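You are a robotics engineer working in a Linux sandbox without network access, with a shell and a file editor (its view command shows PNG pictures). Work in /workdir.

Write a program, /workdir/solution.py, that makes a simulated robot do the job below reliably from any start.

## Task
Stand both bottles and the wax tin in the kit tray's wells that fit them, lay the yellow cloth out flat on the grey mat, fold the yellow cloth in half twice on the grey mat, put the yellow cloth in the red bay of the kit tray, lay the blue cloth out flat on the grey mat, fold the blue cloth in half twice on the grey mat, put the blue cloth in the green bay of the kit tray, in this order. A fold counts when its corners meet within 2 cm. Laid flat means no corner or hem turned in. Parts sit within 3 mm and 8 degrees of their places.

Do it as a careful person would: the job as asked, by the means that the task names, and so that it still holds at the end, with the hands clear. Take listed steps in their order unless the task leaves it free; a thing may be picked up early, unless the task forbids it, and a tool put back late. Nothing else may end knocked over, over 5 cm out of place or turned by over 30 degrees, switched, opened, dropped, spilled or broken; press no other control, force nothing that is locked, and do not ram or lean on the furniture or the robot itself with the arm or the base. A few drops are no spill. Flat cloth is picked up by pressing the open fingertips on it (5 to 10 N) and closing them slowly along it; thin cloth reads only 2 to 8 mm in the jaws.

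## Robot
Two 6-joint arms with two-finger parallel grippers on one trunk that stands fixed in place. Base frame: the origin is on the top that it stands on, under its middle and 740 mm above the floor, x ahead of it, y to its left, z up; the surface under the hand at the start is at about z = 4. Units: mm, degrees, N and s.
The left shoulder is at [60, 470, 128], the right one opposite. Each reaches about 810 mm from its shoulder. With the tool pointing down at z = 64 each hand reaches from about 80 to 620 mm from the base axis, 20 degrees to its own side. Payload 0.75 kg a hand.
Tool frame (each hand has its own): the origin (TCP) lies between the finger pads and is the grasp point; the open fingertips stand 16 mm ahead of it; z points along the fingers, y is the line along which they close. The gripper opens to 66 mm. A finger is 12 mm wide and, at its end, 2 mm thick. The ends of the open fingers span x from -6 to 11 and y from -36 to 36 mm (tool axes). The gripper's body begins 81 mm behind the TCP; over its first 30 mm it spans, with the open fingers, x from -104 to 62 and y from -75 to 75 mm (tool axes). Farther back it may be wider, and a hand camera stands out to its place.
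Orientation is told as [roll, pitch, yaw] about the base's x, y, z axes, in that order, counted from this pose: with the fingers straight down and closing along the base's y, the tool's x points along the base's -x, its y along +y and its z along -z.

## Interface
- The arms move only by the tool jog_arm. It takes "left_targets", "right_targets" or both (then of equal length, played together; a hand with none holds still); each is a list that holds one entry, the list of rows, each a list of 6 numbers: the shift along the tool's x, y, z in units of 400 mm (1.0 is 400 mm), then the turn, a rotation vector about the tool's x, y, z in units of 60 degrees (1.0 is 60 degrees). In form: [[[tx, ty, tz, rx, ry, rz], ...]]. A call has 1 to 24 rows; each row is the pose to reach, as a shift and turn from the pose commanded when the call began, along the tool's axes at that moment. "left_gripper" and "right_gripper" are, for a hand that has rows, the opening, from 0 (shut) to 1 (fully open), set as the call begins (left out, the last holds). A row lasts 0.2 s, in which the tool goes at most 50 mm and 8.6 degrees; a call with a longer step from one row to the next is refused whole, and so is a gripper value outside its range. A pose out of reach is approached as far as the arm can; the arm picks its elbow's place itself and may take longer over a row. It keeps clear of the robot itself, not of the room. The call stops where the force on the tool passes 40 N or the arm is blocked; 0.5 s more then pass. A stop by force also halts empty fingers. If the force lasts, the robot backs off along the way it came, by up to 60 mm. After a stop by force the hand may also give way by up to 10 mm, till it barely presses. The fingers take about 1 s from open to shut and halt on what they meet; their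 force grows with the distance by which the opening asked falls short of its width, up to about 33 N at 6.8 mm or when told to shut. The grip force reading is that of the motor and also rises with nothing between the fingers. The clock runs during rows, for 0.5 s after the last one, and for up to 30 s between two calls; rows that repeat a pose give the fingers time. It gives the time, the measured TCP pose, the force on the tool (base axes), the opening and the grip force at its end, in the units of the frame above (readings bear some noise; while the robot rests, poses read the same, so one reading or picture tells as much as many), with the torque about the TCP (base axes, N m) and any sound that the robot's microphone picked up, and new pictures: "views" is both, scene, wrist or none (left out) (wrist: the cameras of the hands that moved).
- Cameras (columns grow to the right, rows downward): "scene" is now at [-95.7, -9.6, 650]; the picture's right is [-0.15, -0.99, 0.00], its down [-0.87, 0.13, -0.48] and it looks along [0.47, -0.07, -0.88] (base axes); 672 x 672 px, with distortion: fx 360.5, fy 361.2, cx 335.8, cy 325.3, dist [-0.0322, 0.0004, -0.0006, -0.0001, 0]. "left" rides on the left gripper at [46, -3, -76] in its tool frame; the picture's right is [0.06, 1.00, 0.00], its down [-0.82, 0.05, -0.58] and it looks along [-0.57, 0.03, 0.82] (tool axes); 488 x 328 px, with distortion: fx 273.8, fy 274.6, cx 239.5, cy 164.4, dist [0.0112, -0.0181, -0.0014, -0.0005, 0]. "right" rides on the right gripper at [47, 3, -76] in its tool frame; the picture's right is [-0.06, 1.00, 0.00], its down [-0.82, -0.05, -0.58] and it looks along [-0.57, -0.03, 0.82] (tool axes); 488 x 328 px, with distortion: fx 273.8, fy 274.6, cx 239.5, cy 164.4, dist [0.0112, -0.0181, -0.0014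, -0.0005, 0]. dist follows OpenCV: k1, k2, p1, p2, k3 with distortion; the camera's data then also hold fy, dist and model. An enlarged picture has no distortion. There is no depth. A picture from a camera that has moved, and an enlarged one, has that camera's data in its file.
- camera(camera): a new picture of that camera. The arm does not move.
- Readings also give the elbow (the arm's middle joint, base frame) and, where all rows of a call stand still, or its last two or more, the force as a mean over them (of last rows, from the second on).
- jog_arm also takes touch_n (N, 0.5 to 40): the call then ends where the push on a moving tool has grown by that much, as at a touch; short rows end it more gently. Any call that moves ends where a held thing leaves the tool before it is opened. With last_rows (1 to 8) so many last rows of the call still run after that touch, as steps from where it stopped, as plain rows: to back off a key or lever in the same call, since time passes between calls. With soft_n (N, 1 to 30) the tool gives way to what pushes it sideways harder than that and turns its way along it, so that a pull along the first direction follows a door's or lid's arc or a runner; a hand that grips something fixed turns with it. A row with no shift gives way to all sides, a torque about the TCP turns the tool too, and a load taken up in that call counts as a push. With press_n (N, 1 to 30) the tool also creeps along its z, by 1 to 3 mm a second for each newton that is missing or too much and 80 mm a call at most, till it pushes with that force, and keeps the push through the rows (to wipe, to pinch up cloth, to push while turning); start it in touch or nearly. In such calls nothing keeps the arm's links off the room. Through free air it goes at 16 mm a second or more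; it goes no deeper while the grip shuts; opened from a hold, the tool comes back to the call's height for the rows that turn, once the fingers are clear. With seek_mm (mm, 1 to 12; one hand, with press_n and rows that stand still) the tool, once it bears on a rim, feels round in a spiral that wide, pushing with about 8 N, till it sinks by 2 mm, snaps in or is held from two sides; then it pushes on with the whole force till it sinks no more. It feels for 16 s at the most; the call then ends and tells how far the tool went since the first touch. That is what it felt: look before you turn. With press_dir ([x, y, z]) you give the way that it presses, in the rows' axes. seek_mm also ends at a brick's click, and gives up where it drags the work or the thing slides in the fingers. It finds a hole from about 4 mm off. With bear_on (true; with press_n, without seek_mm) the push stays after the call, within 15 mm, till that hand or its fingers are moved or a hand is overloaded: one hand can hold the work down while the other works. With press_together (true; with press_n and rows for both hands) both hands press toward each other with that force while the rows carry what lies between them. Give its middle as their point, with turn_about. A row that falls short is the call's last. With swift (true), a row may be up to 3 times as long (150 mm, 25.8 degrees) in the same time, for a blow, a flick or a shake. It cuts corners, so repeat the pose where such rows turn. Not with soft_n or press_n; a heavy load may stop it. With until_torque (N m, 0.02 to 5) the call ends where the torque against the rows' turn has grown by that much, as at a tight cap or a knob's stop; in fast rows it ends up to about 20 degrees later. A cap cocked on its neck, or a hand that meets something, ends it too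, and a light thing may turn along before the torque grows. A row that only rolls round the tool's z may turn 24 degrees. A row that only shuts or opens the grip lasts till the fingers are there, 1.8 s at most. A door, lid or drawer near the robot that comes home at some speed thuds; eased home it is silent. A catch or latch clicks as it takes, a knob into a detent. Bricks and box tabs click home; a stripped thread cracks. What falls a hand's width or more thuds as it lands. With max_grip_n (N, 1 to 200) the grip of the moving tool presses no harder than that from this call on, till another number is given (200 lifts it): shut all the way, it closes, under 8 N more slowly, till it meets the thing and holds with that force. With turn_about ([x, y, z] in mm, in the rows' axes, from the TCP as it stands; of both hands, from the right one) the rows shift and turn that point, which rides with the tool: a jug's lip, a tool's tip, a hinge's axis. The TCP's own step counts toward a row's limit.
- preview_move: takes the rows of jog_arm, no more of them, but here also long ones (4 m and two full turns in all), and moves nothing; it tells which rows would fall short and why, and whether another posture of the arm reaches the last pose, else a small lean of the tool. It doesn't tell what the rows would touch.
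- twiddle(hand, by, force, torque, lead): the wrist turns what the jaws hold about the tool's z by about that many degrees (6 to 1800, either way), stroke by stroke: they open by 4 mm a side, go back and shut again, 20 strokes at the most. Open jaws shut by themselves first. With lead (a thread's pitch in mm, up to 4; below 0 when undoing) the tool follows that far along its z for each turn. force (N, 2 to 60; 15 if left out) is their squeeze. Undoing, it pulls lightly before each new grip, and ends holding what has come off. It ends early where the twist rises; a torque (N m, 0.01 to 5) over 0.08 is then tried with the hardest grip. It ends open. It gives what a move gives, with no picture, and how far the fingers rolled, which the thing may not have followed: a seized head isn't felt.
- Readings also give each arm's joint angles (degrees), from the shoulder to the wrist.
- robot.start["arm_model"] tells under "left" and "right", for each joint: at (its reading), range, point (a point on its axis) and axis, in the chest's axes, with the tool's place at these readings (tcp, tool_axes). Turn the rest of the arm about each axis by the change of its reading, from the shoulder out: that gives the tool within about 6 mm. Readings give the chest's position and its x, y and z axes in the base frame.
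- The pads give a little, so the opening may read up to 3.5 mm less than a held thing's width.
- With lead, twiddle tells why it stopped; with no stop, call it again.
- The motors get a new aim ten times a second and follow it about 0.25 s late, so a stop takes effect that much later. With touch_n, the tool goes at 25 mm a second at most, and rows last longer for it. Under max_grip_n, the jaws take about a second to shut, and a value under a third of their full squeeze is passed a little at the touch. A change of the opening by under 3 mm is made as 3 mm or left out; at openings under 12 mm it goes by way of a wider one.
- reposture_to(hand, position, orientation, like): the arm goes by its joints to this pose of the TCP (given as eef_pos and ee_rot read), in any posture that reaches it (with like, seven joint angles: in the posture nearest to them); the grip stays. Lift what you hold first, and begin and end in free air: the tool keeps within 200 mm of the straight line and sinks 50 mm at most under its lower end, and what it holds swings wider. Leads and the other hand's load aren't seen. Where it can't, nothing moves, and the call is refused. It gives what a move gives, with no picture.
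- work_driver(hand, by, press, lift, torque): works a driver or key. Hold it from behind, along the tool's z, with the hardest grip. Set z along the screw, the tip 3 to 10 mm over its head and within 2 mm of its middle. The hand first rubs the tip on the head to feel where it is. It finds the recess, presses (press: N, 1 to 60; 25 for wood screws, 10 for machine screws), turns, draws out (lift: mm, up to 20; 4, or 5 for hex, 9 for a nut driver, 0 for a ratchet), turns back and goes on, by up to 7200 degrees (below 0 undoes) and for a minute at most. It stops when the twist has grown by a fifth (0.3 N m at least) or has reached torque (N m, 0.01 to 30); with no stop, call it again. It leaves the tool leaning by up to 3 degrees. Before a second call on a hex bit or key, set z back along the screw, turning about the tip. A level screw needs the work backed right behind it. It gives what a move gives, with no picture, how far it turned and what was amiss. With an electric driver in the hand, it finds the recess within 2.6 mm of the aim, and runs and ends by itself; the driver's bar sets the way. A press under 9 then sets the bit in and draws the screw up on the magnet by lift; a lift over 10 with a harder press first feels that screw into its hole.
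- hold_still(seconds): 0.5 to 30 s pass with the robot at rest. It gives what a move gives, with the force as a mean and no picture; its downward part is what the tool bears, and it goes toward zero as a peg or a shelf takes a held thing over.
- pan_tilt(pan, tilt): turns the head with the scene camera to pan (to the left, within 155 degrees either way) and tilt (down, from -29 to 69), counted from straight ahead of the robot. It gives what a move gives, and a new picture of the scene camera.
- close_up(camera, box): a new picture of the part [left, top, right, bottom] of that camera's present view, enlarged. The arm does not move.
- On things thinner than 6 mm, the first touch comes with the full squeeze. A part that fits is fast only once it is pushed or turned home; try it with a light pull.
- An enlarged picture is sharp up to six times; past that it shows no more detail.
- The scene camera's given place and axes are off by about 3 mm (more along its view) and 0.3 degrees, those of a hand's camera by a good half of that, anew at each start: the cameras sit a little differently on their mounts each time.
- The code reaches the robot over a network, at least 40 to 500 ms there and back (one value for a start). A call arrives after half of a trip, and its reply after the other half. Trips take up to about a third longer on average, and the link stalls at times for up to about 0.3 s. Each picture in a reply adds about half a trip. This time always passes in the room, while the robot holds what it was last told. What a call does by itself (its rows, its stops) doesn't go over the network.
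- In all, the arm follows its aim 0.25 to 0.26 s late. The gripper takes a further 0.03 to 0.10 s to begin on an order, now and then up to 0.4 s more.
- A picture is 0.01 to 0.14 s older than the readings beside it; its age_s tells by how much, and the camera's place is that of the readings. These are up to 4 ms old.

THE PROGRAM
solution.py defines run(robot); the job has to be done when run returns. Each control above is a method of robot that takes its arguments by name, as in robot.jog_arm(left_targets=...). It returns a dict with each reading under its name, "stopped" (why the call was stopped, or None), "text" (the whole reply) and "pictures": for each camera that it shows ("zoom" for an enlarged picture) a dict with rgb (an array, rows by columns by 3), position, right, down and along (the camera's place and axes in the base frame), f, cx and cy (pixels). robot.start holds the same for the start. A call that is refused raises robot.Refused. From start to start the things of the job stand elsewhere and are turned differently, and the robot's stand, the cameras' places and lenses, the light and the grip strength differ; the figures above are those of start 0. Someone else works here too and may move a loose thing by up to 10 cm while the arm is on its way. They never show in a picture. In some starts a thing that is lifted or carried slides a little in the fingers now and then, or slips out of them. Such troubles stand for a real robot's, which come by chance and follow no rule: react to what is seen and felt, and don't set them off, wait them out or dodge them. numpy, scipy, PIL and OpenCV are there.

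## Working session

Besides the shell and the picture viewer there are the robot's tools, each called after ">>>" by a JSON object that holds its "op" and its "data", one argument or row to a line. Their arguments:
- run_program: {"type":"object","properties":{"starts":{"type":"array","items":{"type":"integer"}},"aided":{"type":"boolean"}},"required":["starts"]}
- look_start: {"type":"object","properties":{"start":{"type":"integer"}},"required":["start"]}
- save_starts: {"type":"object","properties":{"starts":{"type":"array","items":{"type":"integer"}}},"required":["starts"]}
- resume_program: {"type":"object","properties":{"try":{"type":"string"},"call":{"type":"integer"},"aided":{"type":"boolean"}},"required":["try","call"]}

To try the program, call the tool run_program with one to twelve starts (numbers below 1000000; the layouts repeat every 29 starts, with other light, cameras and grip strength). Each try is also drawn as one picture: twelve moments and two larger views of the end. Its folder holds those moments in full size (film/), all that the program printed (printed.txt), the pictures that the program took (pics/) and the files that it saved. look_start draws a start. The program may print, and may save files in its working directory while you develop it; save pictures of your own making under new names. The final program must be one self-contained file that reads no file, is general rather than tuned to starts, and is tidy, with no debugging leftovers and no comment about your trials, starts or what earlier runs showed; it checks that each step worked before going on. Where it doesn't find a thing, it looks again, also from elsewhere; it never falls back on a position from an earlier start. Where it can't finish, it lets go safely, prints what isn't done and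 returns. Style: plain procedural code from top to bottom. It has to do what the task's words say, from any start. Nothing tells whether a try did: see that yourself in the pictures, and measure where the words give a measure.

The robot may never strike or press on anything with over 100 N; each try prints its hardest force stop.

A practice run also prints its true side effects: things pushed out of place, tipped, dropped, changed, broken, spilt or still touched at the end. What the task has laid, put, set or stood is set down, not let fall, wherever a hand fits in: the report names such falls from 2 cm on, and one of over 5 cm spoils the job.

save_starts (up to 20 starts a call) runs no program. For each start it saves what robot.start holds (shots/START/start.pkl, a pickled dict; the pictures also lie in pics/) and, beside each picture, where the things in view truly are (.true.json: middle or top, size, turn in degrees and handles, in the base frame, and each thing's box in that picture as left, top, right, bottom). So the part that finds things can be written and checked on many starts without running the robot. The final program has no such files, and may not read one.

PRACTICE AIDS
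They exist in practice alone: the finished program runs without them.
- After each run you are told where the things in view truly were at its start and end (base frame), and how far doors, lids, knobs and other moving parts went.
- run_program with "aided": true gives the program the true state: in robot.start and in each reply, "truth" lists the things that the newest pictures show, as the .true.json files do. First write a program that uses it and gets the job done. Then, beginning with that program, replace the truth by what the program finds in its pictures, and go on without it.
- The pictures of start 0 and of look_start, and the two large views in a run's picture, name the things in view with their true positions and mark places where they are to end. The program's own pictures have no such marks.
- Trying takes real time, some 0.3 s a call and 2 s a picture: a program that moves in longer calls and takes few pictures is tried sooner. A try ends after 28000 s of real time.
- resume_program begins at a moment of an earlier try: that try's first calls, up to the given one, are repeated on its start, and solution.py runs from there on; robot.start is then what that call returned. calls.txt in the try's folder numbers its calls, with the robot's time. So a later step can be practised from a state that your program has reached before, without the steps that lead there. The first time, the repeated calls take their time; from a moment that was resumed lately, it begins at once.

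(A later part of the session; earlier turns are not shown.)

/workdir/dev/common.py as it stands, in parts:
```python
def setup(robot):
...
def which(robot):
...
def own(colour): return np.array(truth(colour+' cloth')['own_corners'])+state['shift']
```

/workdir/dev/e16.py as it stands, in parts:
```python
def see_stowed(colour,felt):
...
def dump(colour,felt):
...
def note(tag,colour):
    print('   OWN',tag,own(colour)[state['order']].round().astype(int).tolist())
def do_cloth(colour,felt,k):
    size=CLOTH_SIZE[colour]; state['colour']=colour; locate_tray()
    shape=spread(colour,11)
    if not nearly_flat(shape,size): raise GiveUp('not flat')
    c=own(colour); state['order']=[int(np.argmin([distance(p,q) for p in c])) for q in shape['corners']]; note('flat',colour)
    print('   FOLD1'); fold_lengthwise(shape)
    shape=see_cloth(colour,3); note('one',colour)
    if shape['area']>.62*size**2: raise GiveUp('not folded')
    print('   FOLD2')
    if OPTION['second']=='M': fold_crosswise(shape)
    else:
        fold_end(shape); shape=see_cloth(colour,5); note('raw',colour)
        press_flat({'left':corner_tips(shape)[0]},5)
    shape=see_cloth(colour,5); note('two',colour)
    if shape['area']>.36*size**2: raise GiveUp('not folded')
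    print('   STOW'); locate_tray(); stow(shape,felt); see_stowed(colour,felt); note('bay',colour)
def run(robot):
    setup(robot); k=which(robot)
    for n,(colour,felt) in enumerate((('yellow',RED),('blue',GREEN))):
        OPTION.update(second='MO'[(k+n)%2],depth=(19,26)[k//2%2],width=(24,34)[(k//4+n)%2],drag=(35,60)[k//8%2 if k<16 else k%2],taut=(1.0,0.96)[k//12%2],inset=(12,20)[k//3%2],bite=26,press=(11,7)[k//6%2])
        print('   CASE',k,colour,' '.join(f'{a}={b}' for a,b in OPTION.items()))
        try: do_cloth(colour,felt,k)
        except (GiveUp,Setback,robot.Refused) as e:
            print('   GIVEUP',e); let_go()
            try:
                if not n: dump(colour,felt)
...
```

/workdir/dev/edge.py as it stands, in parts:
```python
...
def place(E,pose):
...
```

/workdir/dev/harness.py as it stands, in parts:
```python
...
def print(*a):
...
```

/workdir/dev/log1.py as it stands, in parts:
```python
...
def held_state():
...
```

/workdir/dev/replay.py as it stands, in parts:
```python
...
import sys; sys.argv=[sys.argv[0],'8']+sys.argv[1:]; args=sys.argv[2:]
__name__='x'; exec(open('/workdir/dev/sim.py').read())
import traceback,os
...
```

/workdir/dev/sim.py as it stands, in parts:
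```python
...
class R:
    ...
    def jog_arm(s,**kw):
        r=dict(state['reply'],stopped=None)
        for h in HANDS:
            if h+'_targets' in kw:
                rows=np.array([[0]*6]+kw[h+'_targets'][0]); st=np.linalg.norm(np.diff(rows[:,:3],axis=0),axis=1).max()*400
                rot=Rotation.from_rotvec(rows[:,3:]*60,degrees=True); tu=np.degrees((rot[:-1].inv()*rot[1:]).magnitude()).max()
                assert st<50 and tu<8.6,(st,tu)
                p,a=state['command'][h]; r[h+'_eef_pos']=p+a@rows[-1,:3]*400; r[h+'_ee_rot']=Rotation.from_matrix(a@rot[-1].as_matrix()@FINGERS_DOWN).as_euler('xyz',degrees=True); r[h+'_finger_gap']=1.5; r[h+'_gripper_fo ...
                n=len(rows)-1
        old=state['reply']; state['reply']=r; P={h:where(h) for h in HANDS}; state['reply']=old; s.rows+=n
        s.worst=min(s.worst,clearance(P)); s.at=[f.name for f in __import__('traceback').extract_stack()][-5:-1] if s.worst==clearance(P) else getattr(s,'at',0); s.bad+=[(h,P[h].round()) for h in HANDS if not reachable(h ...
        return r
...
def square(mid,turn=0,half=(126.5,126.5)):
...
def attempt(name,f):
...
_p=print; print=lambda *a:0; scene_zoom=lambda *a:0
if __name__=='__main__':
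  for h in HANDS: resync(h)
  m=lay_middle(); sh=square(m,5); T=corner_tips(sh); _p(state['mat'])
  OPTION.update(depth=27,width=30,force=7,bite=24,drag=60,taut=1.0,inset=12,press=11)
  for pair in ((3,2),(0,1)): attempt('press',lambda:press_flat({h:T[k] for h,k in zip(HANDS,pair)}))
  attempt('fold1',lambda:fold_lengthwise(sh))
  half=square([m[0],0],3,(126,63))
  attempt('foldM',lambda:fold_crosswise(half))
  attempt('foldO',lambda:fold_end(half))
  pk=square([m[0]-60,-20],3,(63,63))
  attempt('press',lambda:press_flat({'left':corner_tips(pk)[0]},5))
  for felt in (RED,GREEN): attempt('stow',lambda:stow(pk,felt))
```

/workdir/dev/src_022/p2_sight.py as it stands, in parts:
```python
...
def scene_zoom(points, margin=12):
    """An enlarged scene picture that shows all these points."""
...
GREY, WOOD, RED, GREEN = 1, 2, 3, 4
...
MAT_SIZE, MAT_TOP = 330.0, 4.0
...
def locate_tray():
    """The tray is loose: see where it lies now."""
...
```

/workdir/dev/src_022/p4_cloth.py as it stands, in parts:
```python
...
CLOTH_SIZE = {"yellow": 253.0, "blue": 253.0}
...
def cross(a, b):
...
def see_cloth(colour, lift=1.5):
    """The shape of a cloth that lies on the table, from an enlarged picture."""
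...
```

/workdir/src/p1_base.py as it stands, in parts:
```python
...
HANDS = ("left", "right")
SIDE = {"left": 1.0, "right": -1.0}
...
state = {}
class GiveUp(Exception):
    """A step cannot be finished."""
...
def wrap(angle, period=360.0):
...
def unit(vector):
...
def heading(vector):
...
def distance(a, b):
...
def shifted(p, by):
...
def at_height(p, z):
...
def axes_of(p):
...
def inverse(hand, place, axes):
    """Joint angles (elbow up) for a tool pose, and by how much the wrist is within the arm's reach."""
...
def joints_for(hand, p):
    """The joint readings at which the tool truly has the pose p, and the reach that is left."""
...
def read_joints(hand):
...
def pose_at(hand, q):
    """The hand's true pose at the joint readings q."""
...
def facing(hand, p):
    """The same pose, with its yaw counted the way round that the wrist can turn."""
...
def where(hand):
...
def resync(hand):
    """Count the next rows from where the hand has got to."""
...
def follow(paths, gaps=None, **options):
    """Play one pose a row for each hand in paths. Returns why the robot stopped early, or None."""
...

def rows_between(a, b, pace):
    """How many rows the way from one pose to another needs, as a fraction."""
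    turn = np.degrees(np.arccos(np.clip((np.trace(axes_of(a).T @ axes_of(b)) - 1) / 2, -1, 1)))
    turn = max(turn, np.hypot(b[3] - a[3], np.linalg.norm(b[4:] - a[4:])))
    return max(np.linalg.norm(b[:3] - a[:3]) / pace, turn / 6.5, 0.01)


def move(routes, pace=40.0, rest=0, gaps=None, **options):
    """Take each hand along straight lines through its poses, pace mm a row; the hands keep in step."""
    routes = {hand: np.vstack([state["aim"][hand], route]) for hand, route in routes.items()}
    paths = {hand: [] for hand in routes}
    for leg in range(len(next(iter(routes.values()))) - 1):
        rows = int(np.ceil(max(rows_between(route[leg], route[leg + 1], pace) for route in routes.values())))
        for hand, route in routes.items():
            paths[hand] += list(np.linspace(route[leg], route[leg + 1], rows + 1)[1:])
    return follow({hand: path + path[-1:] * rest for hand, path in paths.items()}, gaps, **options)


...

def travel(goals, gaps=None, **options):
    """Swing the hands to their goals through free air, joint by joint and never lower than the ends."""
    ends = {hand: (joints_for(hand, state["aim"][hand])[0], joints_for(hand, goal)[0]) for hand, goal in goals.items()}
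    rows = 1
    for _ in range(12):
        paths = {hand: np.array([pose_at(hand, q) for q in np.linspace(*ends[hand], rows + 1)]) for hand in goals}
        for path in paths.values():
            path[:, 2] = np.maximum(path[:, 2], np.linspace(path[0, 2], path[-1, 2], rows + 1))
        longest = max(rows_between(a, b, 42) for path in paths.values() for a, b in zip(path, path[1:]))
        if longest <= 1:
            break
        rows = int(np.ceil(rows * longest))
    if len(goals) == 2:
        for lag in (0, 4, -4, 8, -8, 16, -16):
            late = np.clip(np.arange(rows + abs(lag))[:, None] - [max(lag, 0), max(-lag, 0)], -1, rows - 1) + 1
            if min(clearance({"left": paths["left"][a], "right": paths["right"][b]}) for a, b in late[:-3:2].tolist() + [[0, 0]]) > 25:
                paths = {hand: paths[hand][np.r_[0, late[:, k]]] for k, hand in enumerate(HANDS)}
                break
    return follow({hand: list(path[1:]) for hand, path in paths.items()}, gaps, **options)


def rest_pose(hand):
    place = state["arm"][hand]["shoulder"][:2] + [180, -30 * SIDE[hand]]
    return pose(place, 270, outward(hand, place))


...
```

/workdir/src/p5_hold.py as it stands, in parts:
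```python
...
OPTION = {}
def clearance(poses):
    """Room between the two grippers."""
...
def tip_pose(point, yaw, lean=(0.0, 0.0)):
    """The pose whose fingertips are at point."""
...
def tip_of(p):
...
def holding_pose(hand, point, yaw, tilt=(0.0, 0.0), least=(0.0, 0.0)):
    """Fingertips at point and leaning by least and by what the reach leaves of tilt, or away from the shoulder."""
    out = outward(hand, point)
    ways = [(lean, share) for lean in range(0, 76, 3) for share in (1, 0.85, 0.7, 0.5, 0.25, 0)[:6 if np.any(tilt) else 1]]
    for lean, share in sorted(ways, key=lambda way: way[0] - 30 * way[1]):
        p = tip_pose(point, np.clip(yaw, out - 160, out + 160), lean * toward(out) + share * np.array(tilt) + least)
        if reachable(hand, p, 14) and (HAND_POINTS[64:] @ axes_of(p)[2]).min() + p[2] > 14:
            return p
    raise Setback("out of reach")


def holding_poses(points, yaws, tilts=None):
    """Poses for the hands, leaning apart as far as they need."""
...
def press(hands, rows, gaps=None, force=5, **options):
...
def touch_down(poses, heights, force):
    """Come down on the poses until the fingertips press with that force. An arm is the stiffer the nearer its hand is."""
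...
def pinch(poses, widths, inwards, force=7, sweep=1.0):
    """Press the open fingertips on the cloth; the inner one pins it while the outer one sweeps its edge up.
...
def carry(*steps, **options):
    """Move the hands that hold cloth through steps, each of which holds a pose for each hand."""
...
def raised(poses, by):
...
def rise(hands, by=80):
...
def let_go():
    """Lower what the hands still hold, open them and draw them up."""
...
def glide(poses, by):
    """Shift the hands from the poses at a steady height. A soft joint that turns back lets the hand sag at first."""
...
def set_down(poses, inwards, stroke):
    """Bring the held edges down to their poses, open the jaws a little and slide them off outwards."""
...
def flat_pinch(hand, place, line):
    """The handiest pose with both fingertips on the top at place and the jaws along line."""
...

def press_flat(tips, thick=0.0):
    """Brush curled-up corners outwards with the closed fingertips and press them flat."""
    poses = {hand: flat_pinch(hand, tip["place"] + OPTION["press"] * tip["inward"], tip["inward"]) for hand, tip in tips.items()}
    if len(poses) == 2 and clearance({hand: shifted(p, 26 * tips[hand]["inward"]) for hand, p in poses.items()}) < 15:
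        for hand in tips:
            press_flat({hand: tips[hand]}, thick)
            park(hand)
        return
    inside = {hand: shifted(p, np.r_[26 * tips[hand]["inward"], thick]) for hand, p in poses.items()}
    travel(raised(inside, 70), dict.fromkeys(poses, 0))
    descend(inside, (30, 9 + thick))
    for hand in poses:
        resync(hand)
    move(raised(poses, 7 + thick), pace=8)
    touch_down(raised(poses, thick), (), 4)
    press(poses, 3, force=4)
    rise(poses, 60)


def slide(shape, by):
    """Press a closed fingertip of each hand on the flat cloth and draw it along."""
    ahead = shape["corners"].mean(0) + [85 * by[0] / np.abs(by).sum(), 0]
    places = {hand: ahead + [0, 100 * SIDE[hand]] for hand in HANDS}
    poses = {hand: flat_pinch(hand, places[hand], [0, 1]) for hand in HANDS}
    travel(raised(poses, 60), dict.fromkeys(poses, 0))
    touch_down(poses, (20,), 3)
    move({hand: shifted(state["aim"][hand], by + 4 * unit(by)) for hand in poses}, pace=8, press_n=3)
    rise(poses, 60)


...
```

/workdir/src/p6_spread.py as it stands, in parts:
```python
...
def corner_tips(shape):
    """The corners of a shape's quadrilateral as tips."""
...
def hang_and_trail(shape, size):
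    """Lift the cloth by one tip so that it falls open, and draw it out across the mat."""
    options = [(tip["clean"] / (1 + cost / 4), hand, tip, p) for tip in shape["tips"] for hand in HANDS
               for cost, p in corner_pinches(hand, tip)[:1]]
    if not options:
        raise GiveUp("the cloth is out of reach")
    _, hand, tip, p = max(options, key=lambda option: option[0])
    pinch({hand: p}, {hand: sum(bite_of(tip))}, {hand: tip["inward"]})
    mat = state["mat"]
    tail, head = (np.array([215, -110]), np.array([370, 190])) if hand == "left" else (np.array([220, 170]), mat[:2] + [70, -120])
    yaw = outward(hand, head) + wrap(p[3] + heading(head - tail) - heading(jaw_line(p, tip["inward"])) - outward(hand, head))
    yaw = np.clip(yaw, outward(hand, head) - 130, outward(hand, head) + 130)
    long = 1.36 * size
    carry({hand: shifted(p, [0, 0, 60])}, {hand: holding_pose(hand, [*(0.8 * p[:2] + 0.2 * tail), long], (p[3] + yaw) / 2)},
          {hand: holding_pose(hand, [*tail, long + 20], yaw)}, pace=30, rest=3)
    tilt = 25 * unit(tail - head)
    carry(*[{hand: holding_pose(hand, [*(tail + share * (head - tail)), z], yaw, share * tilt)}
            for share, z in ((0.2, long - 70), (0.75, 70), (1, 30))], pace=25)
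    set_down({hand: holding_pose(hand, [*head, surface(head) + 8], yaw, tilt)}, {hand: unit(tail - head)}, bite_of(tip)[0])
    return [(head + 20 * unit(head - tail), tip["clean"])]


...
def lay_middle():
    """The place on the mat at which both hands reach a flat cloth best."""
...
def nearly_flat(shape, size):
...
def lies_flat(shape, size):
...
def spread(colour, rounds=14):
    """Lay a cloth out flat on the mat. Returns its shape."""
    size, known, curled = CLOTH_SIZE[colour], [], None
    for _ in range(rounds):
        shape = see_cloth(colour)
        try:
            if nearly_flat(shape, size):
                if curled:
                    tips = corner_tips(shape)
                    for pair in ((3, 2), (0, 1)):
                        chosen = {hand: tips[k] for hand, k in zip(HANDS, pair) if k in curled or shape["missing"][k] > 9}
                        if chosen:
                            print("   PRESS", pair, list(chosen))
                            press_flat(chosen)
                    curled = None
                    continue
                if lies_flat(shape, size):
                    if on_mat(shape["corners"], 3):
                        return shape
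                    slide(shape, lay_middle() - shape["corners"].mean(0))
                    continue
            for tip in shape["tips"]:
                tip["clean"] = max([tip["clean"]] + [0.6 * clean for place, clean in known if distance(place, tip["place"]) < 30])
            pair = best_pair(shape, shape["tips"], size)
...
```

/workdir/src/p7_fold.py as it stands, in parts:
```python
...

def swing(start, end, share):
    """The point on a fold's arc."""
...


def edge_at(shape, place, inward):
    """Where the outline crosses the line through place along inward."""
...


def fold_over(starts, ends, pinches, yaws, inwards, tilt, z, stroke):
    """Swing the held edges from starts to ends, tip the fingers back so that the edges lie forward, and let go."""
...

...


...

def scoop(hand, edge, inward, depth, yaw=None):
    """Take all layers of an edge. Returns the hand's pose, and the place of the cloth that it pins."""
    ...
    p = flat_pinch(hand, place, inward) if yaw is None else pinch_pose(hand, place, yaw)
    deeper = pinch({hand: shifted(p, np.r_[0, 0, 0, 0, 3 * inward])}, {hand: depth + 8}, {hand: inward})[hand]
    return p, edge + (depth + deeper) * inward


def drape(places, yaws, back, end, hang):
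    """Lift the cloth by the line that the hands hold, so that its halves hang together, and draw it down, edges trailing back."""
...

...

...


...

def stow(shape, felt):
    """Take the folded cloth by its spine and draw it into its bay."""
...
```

```bash
cd /workdir; cp -r src dev/src_023; grep -h -A0 'PINCH' runs/022_start{7,8,9,10,11}/log.txt >/dev/null; for s in 6 7 8 9 10 11; do awk -v s=$s '/CASE/{c=$3" "$5" "$6} /FOLD2/{on=1} /STOW|GIVEUP|CASE/{on=0} on&&/PINCH/{print s,c,$0}' runs/022_start$s/log.txt; done | grep "'l'"; python - <<'EOF'
p='src/p1_base.py'; s=open(p).read()
old=s[s.index('def travel'):s.index('def rest_pose')]
new='''def swing_path(hand, goal, rows):
    """Poses from the hand's aim to a goal, joint by joint and never lower than the ends."""
    first, last = joints_for(hand, state["aim"][hand])[0], joints_for(hand, goal)[0]
    roll = state["reply"][hand + "_joint angles"][6]
    first[5] = np.clip(roll + wrap(first[5] - roll), -172, 172)
    path = np.array([pose_at(hand, q) for q in np.linspace(first, last, rows + 1)])
    path[:, 2] = np.maximum(path[:, 2], np.linspace(path[0, 2], path[-1, 2], rows + 1))
    path[0] = state["aim"][hand]
    return path


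def travel(goals, gaps=None, **options):
    """Swing the hands to their goals through free air. One waits for the other where they would meet."""
    for rows in (1, 2, 3, 4, 6, 8, 10, 12, 14, 16, 18, 21, 24, 28, 32, 40, 48, 64):
        paths = {hand: swing_path(hand, goal, rows) for hand, goal in goals.items()}
        if all(np.linalg.norm(b[:3] - a[:3]) < 42 and turn_between(a, b) < 6.5 for path in paths.values() for a, b in zip(path, path[1:])):
            break
    for lag in (0, 4, -4, 8, -8, 16, -16) if len(goals) == 2 else ():
        steps = np.clip(np.arange(rows + abs(lag) + 1)[:, None] - [max(lag, 0), max(-lag, 0)], 0, rows)
        if all(clearance({"left": paths["left"][a], "right": paths["right"][b]}) > 25 for a, b in steps[3:-3:2]):
            paths = {hand: paths[hand][steps[:, k]] for k, hand in enumerate(HANDS)}
            break
    return follow({hand: list(path[1:]) for hand, path in paths.items()}, gaps, **options)


'''
s=s.replace(old,new)
old=s[s.index('def rows_between'):s.index('def move')]
new='''def turn_between(a, b):
    return np.degrees(np.arccos(np.clip((np.trace(axes_of(a).T @ axes_of(b)) - 1) / 2, -1, 1)))


def rows_between(a, b, pace):
    """How many rows the way from one pose to another needs, as a fraction."""
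    turn = max(turn_between(a, b), np.hypot(b[3] - a[3], np.linalg.norm(b[4:] - a[4:])))
    return max(np.linalg.norm(b[:3] - a[:3]) / pace, turn / 6.5, 0.01)


'''
s=s.replace(old,new); open(p,'w').write(s)

p='src/p5_hold.py'; s=open(p).read()
old=s[s.index('def press_flat'):s.index('def slide')]
new='''def stroke_flat(tip, hand, far):
    """Hold the cloth down with the other hand, and stroke a corner flat from far inside it."""
    other, inward = HANDS[hand == "left"], tip["inward"]
    poses = {hand: flat_pinch(hand, tip["place"] + far * inward, inward), other: flat_pinch(other, tip["place"] + 280 * inward, inward)}
    travel(raised(poses, 60), dict.fromkeys(HANDS, 0))
    touch_down(poses, (22,), 2)
    press([other], 4, force=14, bear_on=True)
    if OPTION["iron"] == "contact":
        for _ in range(3):
            left = (tip_of(where(hand))[:2] - tip["place"]) @ inward
            if left < 4:
                break
            move({hand: shifted(state["aim"][hand], tip["place"] - 10 * inward - tip_of(where(hand))[:2])}, pace=7, press_n=1)
    else:
        glide({hand: at_height(poses[hand], where(hand)[2] + OPTION["iron"])}, {hand: -(far - 3) * inward})
        press([hand], 4, force=3)
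    print("   STROKE", round((tip_of(where(hand))[:2] - tip["place"]) @ inward), round(cross(inward, tip_of(where(hand))[:2] - tip["place"])))
    for each in HANDS:
        resync(each)
    rise(HANDS, 60)


'''
s=s.replace(old,new)
s=s.replace('np.clip(yaw, out - 160, out + 160)','np.clip(yaw, out - 150, out + 150)')
open(p,'w').write(s)

p='src/p6_spread.py'; s=open(p).read()
old=s[s.index('                if curled:'):s.index('                if lies_flat(shape, size):')]
new='''                if curled:
                    for k, tip in enumerate(corner_tips(shape)):
                        if k in curled or shape["missing"][k] > 9:
                            print("   PRESS", k)
                            stroke_flat(tip, "left" if k in (0, 3) else "right", np.clip(2 * shape["missing"][k] + 18, 42, 80))
                    curled = None
                    continue
'''
s=s.replace(old,new); open(p,'w').write(s)

p='src/p7_fold.py'; s=open(p).read()
s=s[:s.index('def swing')]+s[s.index('def edge_at'):s.index('def fold_over')]+s[s.index('def scoop'):]
s=s.replace('pinch({hand: shifted(p, np.r_[0, 0, 0, 0, 3 * inward])}','pinch({hand: p}')
old=s[s.index('def drape'):s.index('def stow')]
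new='''def drape(places, pinches, back, end, hang):
    """Lift the cloth by the line that the hands hold, so that its halves hang together, and draw it down, edges trailing back."""
    middle = np.mean(list(places.values()), 0)

    def held(centre, z, tilt=0.0):
        return holding_poses({hand: np.r_[centre + place - middle, MAT_TOP + z] for hand, place in places.items()},
                             {hand: p[3] for hand, p in pinches.items()}, dict.fromkeys(places, tilt * back))

    drag = OPTION["drag"]
    carry(held(middle, 70), held(middle, hang + 24), pace=15)
    carry(held(end + (hang + drag + 15) * back, hang + 24), pace=15, rest=3, views="wrist")
    scene_zoom(np.array([[*place - middle + end + (hang + drag + 15) * back, z] for place in places.values() for z in (0, 160)]))
    held_state()
    downs = held(end, 9, 25)
    carry(*[held(end + far * back, z, tilt) for far, z, tilt in (
        (hang + drag, hang + 8, 0), (hang + 0.4 * drag - 8, hang - 12, 0), (0.62 * hang + 0.15 * drag, 0.62 * hang, 8), (32, 34, 18))],
        raised(downs, 12), pace=15)
    set_down(downs, dict.fromkeys(places, back), OPTION["stroke"])


def leaning_pinch(hand, place, yaw, lean):
    """The pose that leans so, with the lowest point of the fingertips on the mat at place."""
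    slant = np.sin(np.radians(np.linalg.norm(lean)))
    return facing(hand, tip_pose(np.r_[place + 12 * slant * unit(lean), MAT_TOP + 6 * slant], yaw, lean))


def fold_flat(shape):
    """Fold the flat cloth about its middle line along y, with the open edges toward the robot."""
    near_left, near_right, far_right, far_left = shape["corners"]
    back, across = unit(near_left + near_right - far_left - far_right), unit(near_left + far_left - near_right - far_right)
    middles = {"left": (near_left + far_left) / 2, "right": (near_right + far_right) / 2}
    places = {hand: edge_at(shape, middles[hand], -SIDE[hand] * across) - OPTION["inset"] * SIDE[hand] * across for hand in HANDS}
    poses = {hand: leaning_pinch(hand, places[hand], heading(-SIDE[hand] * across), -14 * SIDE[hand] * across) for hand in HANDS}
    width = OPTION["width"]
    pinch(poses, dict.fromkeys(HANDS, width), dict.fromkeys(HANDS, back), sweep=0)
    end = np.array([max(state["mat"][0] - 35, 325), lay_middle()[1]])
    drape({hand: tip_of(p)[:2] for hand, p in poses.items()}, poses, back, end, 125 - width / 2)


def fold_again(shape):
    """Fold the folded cloth about its middle line along x, with the open edges to the left.

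    The right hand lifts the closed side first. That raises a ridge of both layers, which the left hand takes at the open side.
    """
    near_left, near_right, far_right, far_left = shape["corners"]
    back, across = unit(near_left + far_left - near_right - far_right), unit(far_left + far_right - near_left - near_right)
    places = {"left": edge_at(shape, (near_left + near_right) / 2, across) + OPTION["open"] * across,
              "right": edge_at(shape, (far_left + far_right) / 2, -across) - 8 * across}
    poses = {"left": leaning_pinch("left", places["left"], heading(-across), 26 * across),
             "right": leaning_pinch("right", places["right"], heading(across), -18 * across)}
    width, high = OPTION["width"], OPTION["tent"]
    pinch({"right": poses["right"]}, {"right": width}, {"right": back}, sweep=0)
    carry({"right": shifted(poses["right"], np.r_[-high ** 2 / 230 * across, high])}, pace=10, views="wrist")
    scene_zoom(np.insert(shape["corners"], 2, MAT_TOP, 1))
    pinch({"left": poses["left"]}, {"left": width}, {"left": back}, sweep=0)
    places = {hand: tip_of(p)[:2] for hand, p in poses.items()}
    carry({"left": shifted(poses["left"], [0, 0, high]), "right": shifted(poses["right"], [0, 0, high])}, pace=10)
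    drape(places, poses, back, np.array([np.mean(list(places.values()), 0)[0], -62]), 125 - width / 2)


'''
s=s.replace(old,new); open(p,'w').write(s)

s=open('dev/e16.py').read()
s=s[:s.index('def do_cloth')]+'''def do_cloth(colour,felt,k):
    size=CLOTH_SIZE[colour]; state['colour']=colour; locate_tray()
    shape=spread(colour,8)
    if not nearly_flat(shape,size): raise GiveUp('not flat')
    c=own(colour); state['order']=[int(np.argmin([distance(p,q) for p in c])) for q in shape['corners']]; note('flat',colour)
    print('   FOLD1'); fold_flat(shape)
    shape=see_cloth(colour,3); note('one',colour)
    if shape['area']>.62*size**2: raise GiveUp('not folded')
    print('   FOLD2'); fold_again(shape)
    shape=see_cloth(colour,5); note('two',colour)
    if shape['area']>.36*size**2: raise GiveUp('not folded')
    print('   STOW'); locate_tray(); stow(shape,felt); see_stowed(colour,felt); note('bay',colour)
def run(robot):
    setup(robot); k=which(robot)
    for n,(colour,felt) in enumerate((('yellow',RED),('blue',GREEN))):
        if n and state['reply']['time']>560: return
        OPTION.update(iron=('contact',2,'contact',4)[(k+n)%4 if k<6 else (k+n+1)%4],width=(40,50)[(k//2+n)%2],drag=55,inset=12,open=(16,26)[k//4%2 if k<8 else k%2],tent=(40,65)[(k//3+n)%2],stroke=(20,8)[k//6%2],bite=36)
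        print('   CASE',k,colour,' '.join(f'{a}={b}' for a,b in OPTION.items()))
        try: do_cloth(colour,felt,k)
        except (GiveUp,Setback,robot.Refused) as e:
            print('   GIVEUP',e); let_go()
            try:
                if not n: dump(colour,felt)
            except (GiveUp,Setback,robot.Refused) as e: let_go()
'''
open('dev/e17.py','w').write(s)
s=open('/workdir/dev/sim.py').read()
s=s.replace("r[h+'_gripper_force']=30","r[h+'_gripper_force']=30; r[h+'_joint angles']=np.insert(inverse(h,r[h+'_eef_pos'],a@rot[-1].as_matrix())[0],2,0)")
s=s[:s.index("if __name__=='__main__':")]+'''if __name__=='__main__':
  for h in HANDS: resync(h)
  _p([(read_joints(h).round(),state['reply'][h+'_joint angles']) for h in HANDS])
  m=lay_middle(); sh=square(m,5); T=corner_tips(sh); _p(state['mat'])
  OPTION.update(iron='contact',width=40,bite=36,drag=55,inset=12,open=26,tent=65,stroke=20)
  for k in range(4): attempt('iron',lambda:stroke_flat(T[k],'left' if k in (0,3) else 'right',80))
  attempt('fold1',lambda:fold_flat(sh))
  half=square([max(state['mat'][0]-35,325)-52,m[1]],3,(63,126))
  attempt('fold2',lambda:fold_again(half))
  pk=square([half['middle'][0],-20],3,(63,63))
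  for felt in (RED,GREEN): attempt('stow',lambda:stow(pk,felt))
'''
open('/workdir/dev/sim.py','w').write(s)
EOF
dev/build.sh dev/keys.py dev/resume.py dev/common.py dev/log1.py dev/e17.py; for k in 8 10 3; do python dev/sim.py $k; done
```

```text
9 blue hands=2 width=30    PINCH 0 [('l', 2.8, 5.9), ('r', 2.5, 33.1)]
10 blue hands=2 width=44    PINCH 0 [('l', 2.1, 27.0), ('r', 2.8, 14.1)]
11 blue hands=2 width=30    PINCH 0 [('l', 2.9, 4.5), ('r', 2.2, 5.6)]
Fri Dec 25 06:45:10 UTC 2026
undefined: set()
[(array([  5., -33., 112.,   3., 101.,  -3.]), [5.5, -33.4, 0.0, 111.8, 3.3, 100.9, -3.1]), (array([  8., -32., 113.,   3., 100.,  -2.]), [8.0, -32.5, 0.0, 113.1, 3.1, 99.9, -1.9])]
[394.11 -12.27  -0.02]
iron clear 50 rows 73 cpu 0.4 [] 
iron clear 50 rows 73 cpu 0.4 [] 
iron clear 50 rows 73 cpu 0.4 [] 
iron clear 50 rows 73 cpu 0.5 [] 
fold1 clear 18 rows 105 cpu 0.6 [] 
fold2 clear 0 rows 177 cpu 1.2 [('left', array([ 269.,  -86.,   26., -177.,   32.,   13.])), ('left', array([ 268.,  -87.,   25., -177.,   32.,   13.]))] ['touch_down', 'descend', 'move', 'follow']
stow clear 372 rows 69 cpu 0.2 [] 
stow clear 372 rows 79 cpu 0.2 [] 
[(array([  8., -33., 112.,   1.,  99.,  -4.]), [7.9, -33.3, 0.0, 112.2, 1.3, 99.3, -3.9]), (array([ 10., -32., 113.,  -1., 100.,  -1.]), [9.6, -32.3, 0.0, 112.7, -1.3, 99.6, -1.3])]
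[341.11 -59.08  -0.09]
iron clear 50 rows 73 cpu 0.4 [] 
iron clear 50 rows 73 cpu 0.4 [] 
iron clear 50 rows 73 cpu 0.3 [] 
iron clear 50 rows 73 cpu 0.3 [] 
fold1 clear 18 rows 105 cpu 0.5 [] 
fold2 clear 0 rows 176 cpu 0.9 [('left', array([ 235.,  -86.,   26., -177.,   31.,   12.])), ('left', array([ 235.,  -87.,   25., -177.,   31.,   12.]))] ['touch_down', 'descend', 'move', 'follow']
stow clear 370 rows 71 cpu 0.2 [] 
stow clear 370 rows 76 cpu 0.2 [] 
[(array([ 11., -31., 111.,  -3., 100.,   0.]), [11.4, -31.1, 0.0, 111.2, -3.1, 99.7, 0.2]), (array([ 10., -32., 114.,  -2.,  99.,   2.]), [10.2, -32.1, 0.0, 113.5, -2.3, 98.8, 1.5])]
[387.    -6.38   0.16]
iron clear 50 rows 73 cpu 0.3 [] 
iron clear 50 rows 73 cpu 0.3 [] 
iron clear 50 rows 73 cpu 0.3 [] 
iron clear 50 rows 73 cpu 0.4 [] 
fold1 clear 18 rows 105 cpu 0.5 [] 
fold2 clear 0 rows 168 cpu 1.1 [('left', array([ 262.,  -83.,   27., -177.,   29.,    9.])), ('left', array([ 261.,  -84.,   25., -177.,   29.,    9.]))] ['touch_down', 'descend', 'move', 'follow']
stow clear 371 rows 69 cpu 0.2 [] 
stow clear 371 rows 79 cpu 0.2 [] 
```

```bash
cd /workdir; ls; ls src dev; wc -l src/*.py dev/e17.py; cat src/p7_fold.py
```

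```text
dev
pics
runs
shots
solution.py
src
start0
view
dev:
a.py
bl.py
build.sh
cal.pkl
check.py
common.py
e1.py
e10.py
e11.py
e12.py
e13.py
e14.py
e15.py
e16.py
e17.py
e2.py
e3.py
e4.py
e5.py
e6.py
e7.py
e8.py
e9.py
edge.py
f.py
fe.py
fr.py
fs.py
g.sh
geo.py
gl.py
harness.py
it.py
keys.py
kin0.py
lays.py
lib0.py
load.py
log1.py
m.py
mont.py
pairs.py
pairs2.py
pin.py
plot.py
pr.py
q.py
replay.py
resume.py
rs.py
s.py
sh.py
shapes.pkl
sim.py
sp.py
src_013
src_018
src_020
src_021
src_022
src_023
t1.py
t10.py
t11.py
t12.py
t13.py
t14.py
t15.py
t16.py
t17.py
t18.py
t2.py
t3.py
t4.py
t5.py
t6.py
t7.py
t8.py
t9.py
tips.py
tr.py
tr12.py
tr12b.py
v12.py
v12b.py
v12c.py
w.py
wr.py
z.py

src:
p1_base.py
p2_sight.py
p3_items.py
p4_cloth.py
p5_hold.py
p6_spread.py
p7_fold.py
  299 src/p1_base.py
  338 src/p2_sight.py
  327 src/p3_items.py
  116 src/p4_cloth.py
  228 src/p5_hold.py
  196 src/p6_spread.py
   92 src/p7_fold.py
   35 dev/e17.py
 1631 total


# ---------------------------------------------------------------- folding and stowing a cloth

def edge_at(shape, place, inward):
    """Where the outline crosses the line through place along inward."""
    offset = shape["outline"] - place
    near = (np.abs(cross(inward, offset)) < 6) & (np.abs(offset @ inward) < 30)
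    return place + inward * np.median(offset[near] @ inward) if near.any() else place


def scoop(hand, edge, inward, depth, yaw=None):
    """Take all layers of an edge. Returns the hand's pose, and the place of the cloth that it pins."""
    place = edge + inward * (depth - 8) / 2
    p = flat_pinch(hand, place, inward) if yaw is None else pinch_pose(hand, place, yaw)
    deeper = pinch({hand: p}, {hand: depth + 8}, {hand: inward})[hand]
    return p, edge + (depth + deeper) * inward


def drape(places, pinches, back, end, hang):
    """Lift the cloth by the line that the hands hold, so that its halves hang together, and draw it down, edges trailing back."""
    middle = np.mean(list(places.values()), 0)

    def held(centre, z, tilt=0.0):
        return holding_poses({hand: np.r_[centre + place - middle, MAT_TOP + z] for hand, place in places.items()},
                             {hand: p[3] for hand, p in pinches.items()}, dict.fromkeys(places, tilt * back))

    drag = OPTION["drag"]
    carry(held(middle, 70), held(middle, hang + 24), pace=15)
    carry(held(end + (hang + drag + 15) * back, hang + 24), pace=15, rest=3, views="wrist")
    scene_zoom(np.array([[*place - middle + end + (hang + drag + 15) * back, z] for place in places.values() for z in (0, 160)]))
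    held_state()
    downs = held(end, 9, 25)
    carry(*[held(end + far * back, z, tilt) for far, z, tilt in (
        (hang + drag, hang + 8, 0), (hang + 0.4 * drag - 8, hang - 12, 0), (0.62 * hang + 0.15 * drag, 0.62 * hang, 8), (32, 34, 18))],
        raised(downs, 12), pace=15)
    set_down(downs, dict.fromkeys(places, back), OPTION["stroke"])


def leaning_pinch(hand, place, yaw, lean):
    """The pose that leans so, with the lowest point of the fingertips on the mat at place."""
    slant = np.sin(np.radians(np.linalg.norm(lean)))
    return facing(hand, tip_pose(np.r_[place + 12 * slant * unit(lean), MAT_TOP + 6 * slant], yaw, lean))


def fold_flat(shape):
    """Fold the flat cloth about its middle line along y, with the open edges toward the robot."""
    near_left, near_right, far_right, far_left = shape["corners"]
    back, across = unit(near_left + near_right - far_left - far_right), unit(near_left + far_left - near_right - far_right)
    middles = {"left": (near_left + far_left) / 2, "right": (near_right + far_right) / 2}
    places = {hand: edge_at(shape, middles[hand], -SIDE[hand] * across) - OPTION["inset"] * SIDE[hand] * across for hand in HANDS}
    poses = {hand: leaning_pinch(hand, places[hand], heading(-SIDE[hand] * across), -14 * SIDE[hand] * across) for hand in HANDS}
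    width = OPTION["width"]
    pinch(poses, dict.fromkeys(HANDS, width), dict.fromkeys(HANDS, back), sweep=0)
    end = np.array([max(state["mat"][0] - 35, 325), lay_middle()[1]])
    drape({hand: tip_of(p)[:2] for hand, p in poses.items()}, poses, back, end, 125 - width / 2)


def fold_again(shape):
    """Fold the folded cloth about its middle line along x, with the open edges to the left.

    The right hand lifts the closed side first. That raises a ridge of both layers, which the left hand takes at the open side.
    """
    near_left, near_right, far_right, far_left = shape["corners"]
    back, across = unit(near_left + far_left - near_right - far_right), unit(far_left + far_right - near_left - near_right)
    places = {"left": edge_at(shape, (near_left + near_right) / 2, across) + OPTION["open"] * across,
              "right": edge_at(shape, (far_left + far_right) / 2, -across) - 8 * across}
    poses = {"left": leaning_pinch("left", places["left"], heading(-across), 26 * across),
             "right": leaning_pinch("right", places["right"], heading(across), -18 * across)}
    width, high = OPTION["width"], OPTION["tent"]
    pinch({"right": poses["right"]}, {"right": width}, {"right": back}, sweep=0)
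    carry({"right": shifted(poses["right"], np.r_[-high ** 2 / 230 * across, high])}, pace=10, views="wrist")
    scene_zoom(np.insert(shape["corners"], 2, MAT_TOP, 1))
    pinch({"left": poses["left"]}, {"left": width}, {"left": back}, sweep=0)
    places = {hand: tip_of(p)[:2] for hand, p in poses.items()}
    carry({"left": shifted(poses["left"], [0, 0, high]), "right": shifted(poses["right"], [0, 0, high])}, pace=10)
    drape(places, poses, back, np.array([np.mean(list(places.values()), 0)[0], -62]), 125 - width / 2)


def stow(shape, felt):
    """Take the folded cloth by its spine and draw it into its bay."""
    _, near, far, _ = shape["corners"]
    inward, tray = toward(heading(far - near) + 90), state["tray"]
    p, held = scoop("right", edge_at(shape, (near + far) / 2, inward), inward, OPTION["bite"], heading(inward) - 90)
    back = toward(tray[2] + 90)
    end = placed(BAYS[felt], tray) - back * ((shape["corners"].mean(0) - held) @ inward + 8)
    yaw = heading(back) - 90
    carry({"right": holding_pose("right", np.r_[held - 10 * inward, 50], p[3])}, {"right": holding_pose("right", np.r_[end + 180 * back, 72], yaw)}, pace=20)
    resync("right")
    down = facing("right", tip_pose(np.r_[end, TRAY_FLOOR + 12], yaw, -10 * back))
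    carry({"right": holding_pose("right", np.r_[end + 60 * back, 66], yaw)}, raised({"right": down}, 20), pace=15)
    set_down({"right": down}, {"right": back}, 12)
```

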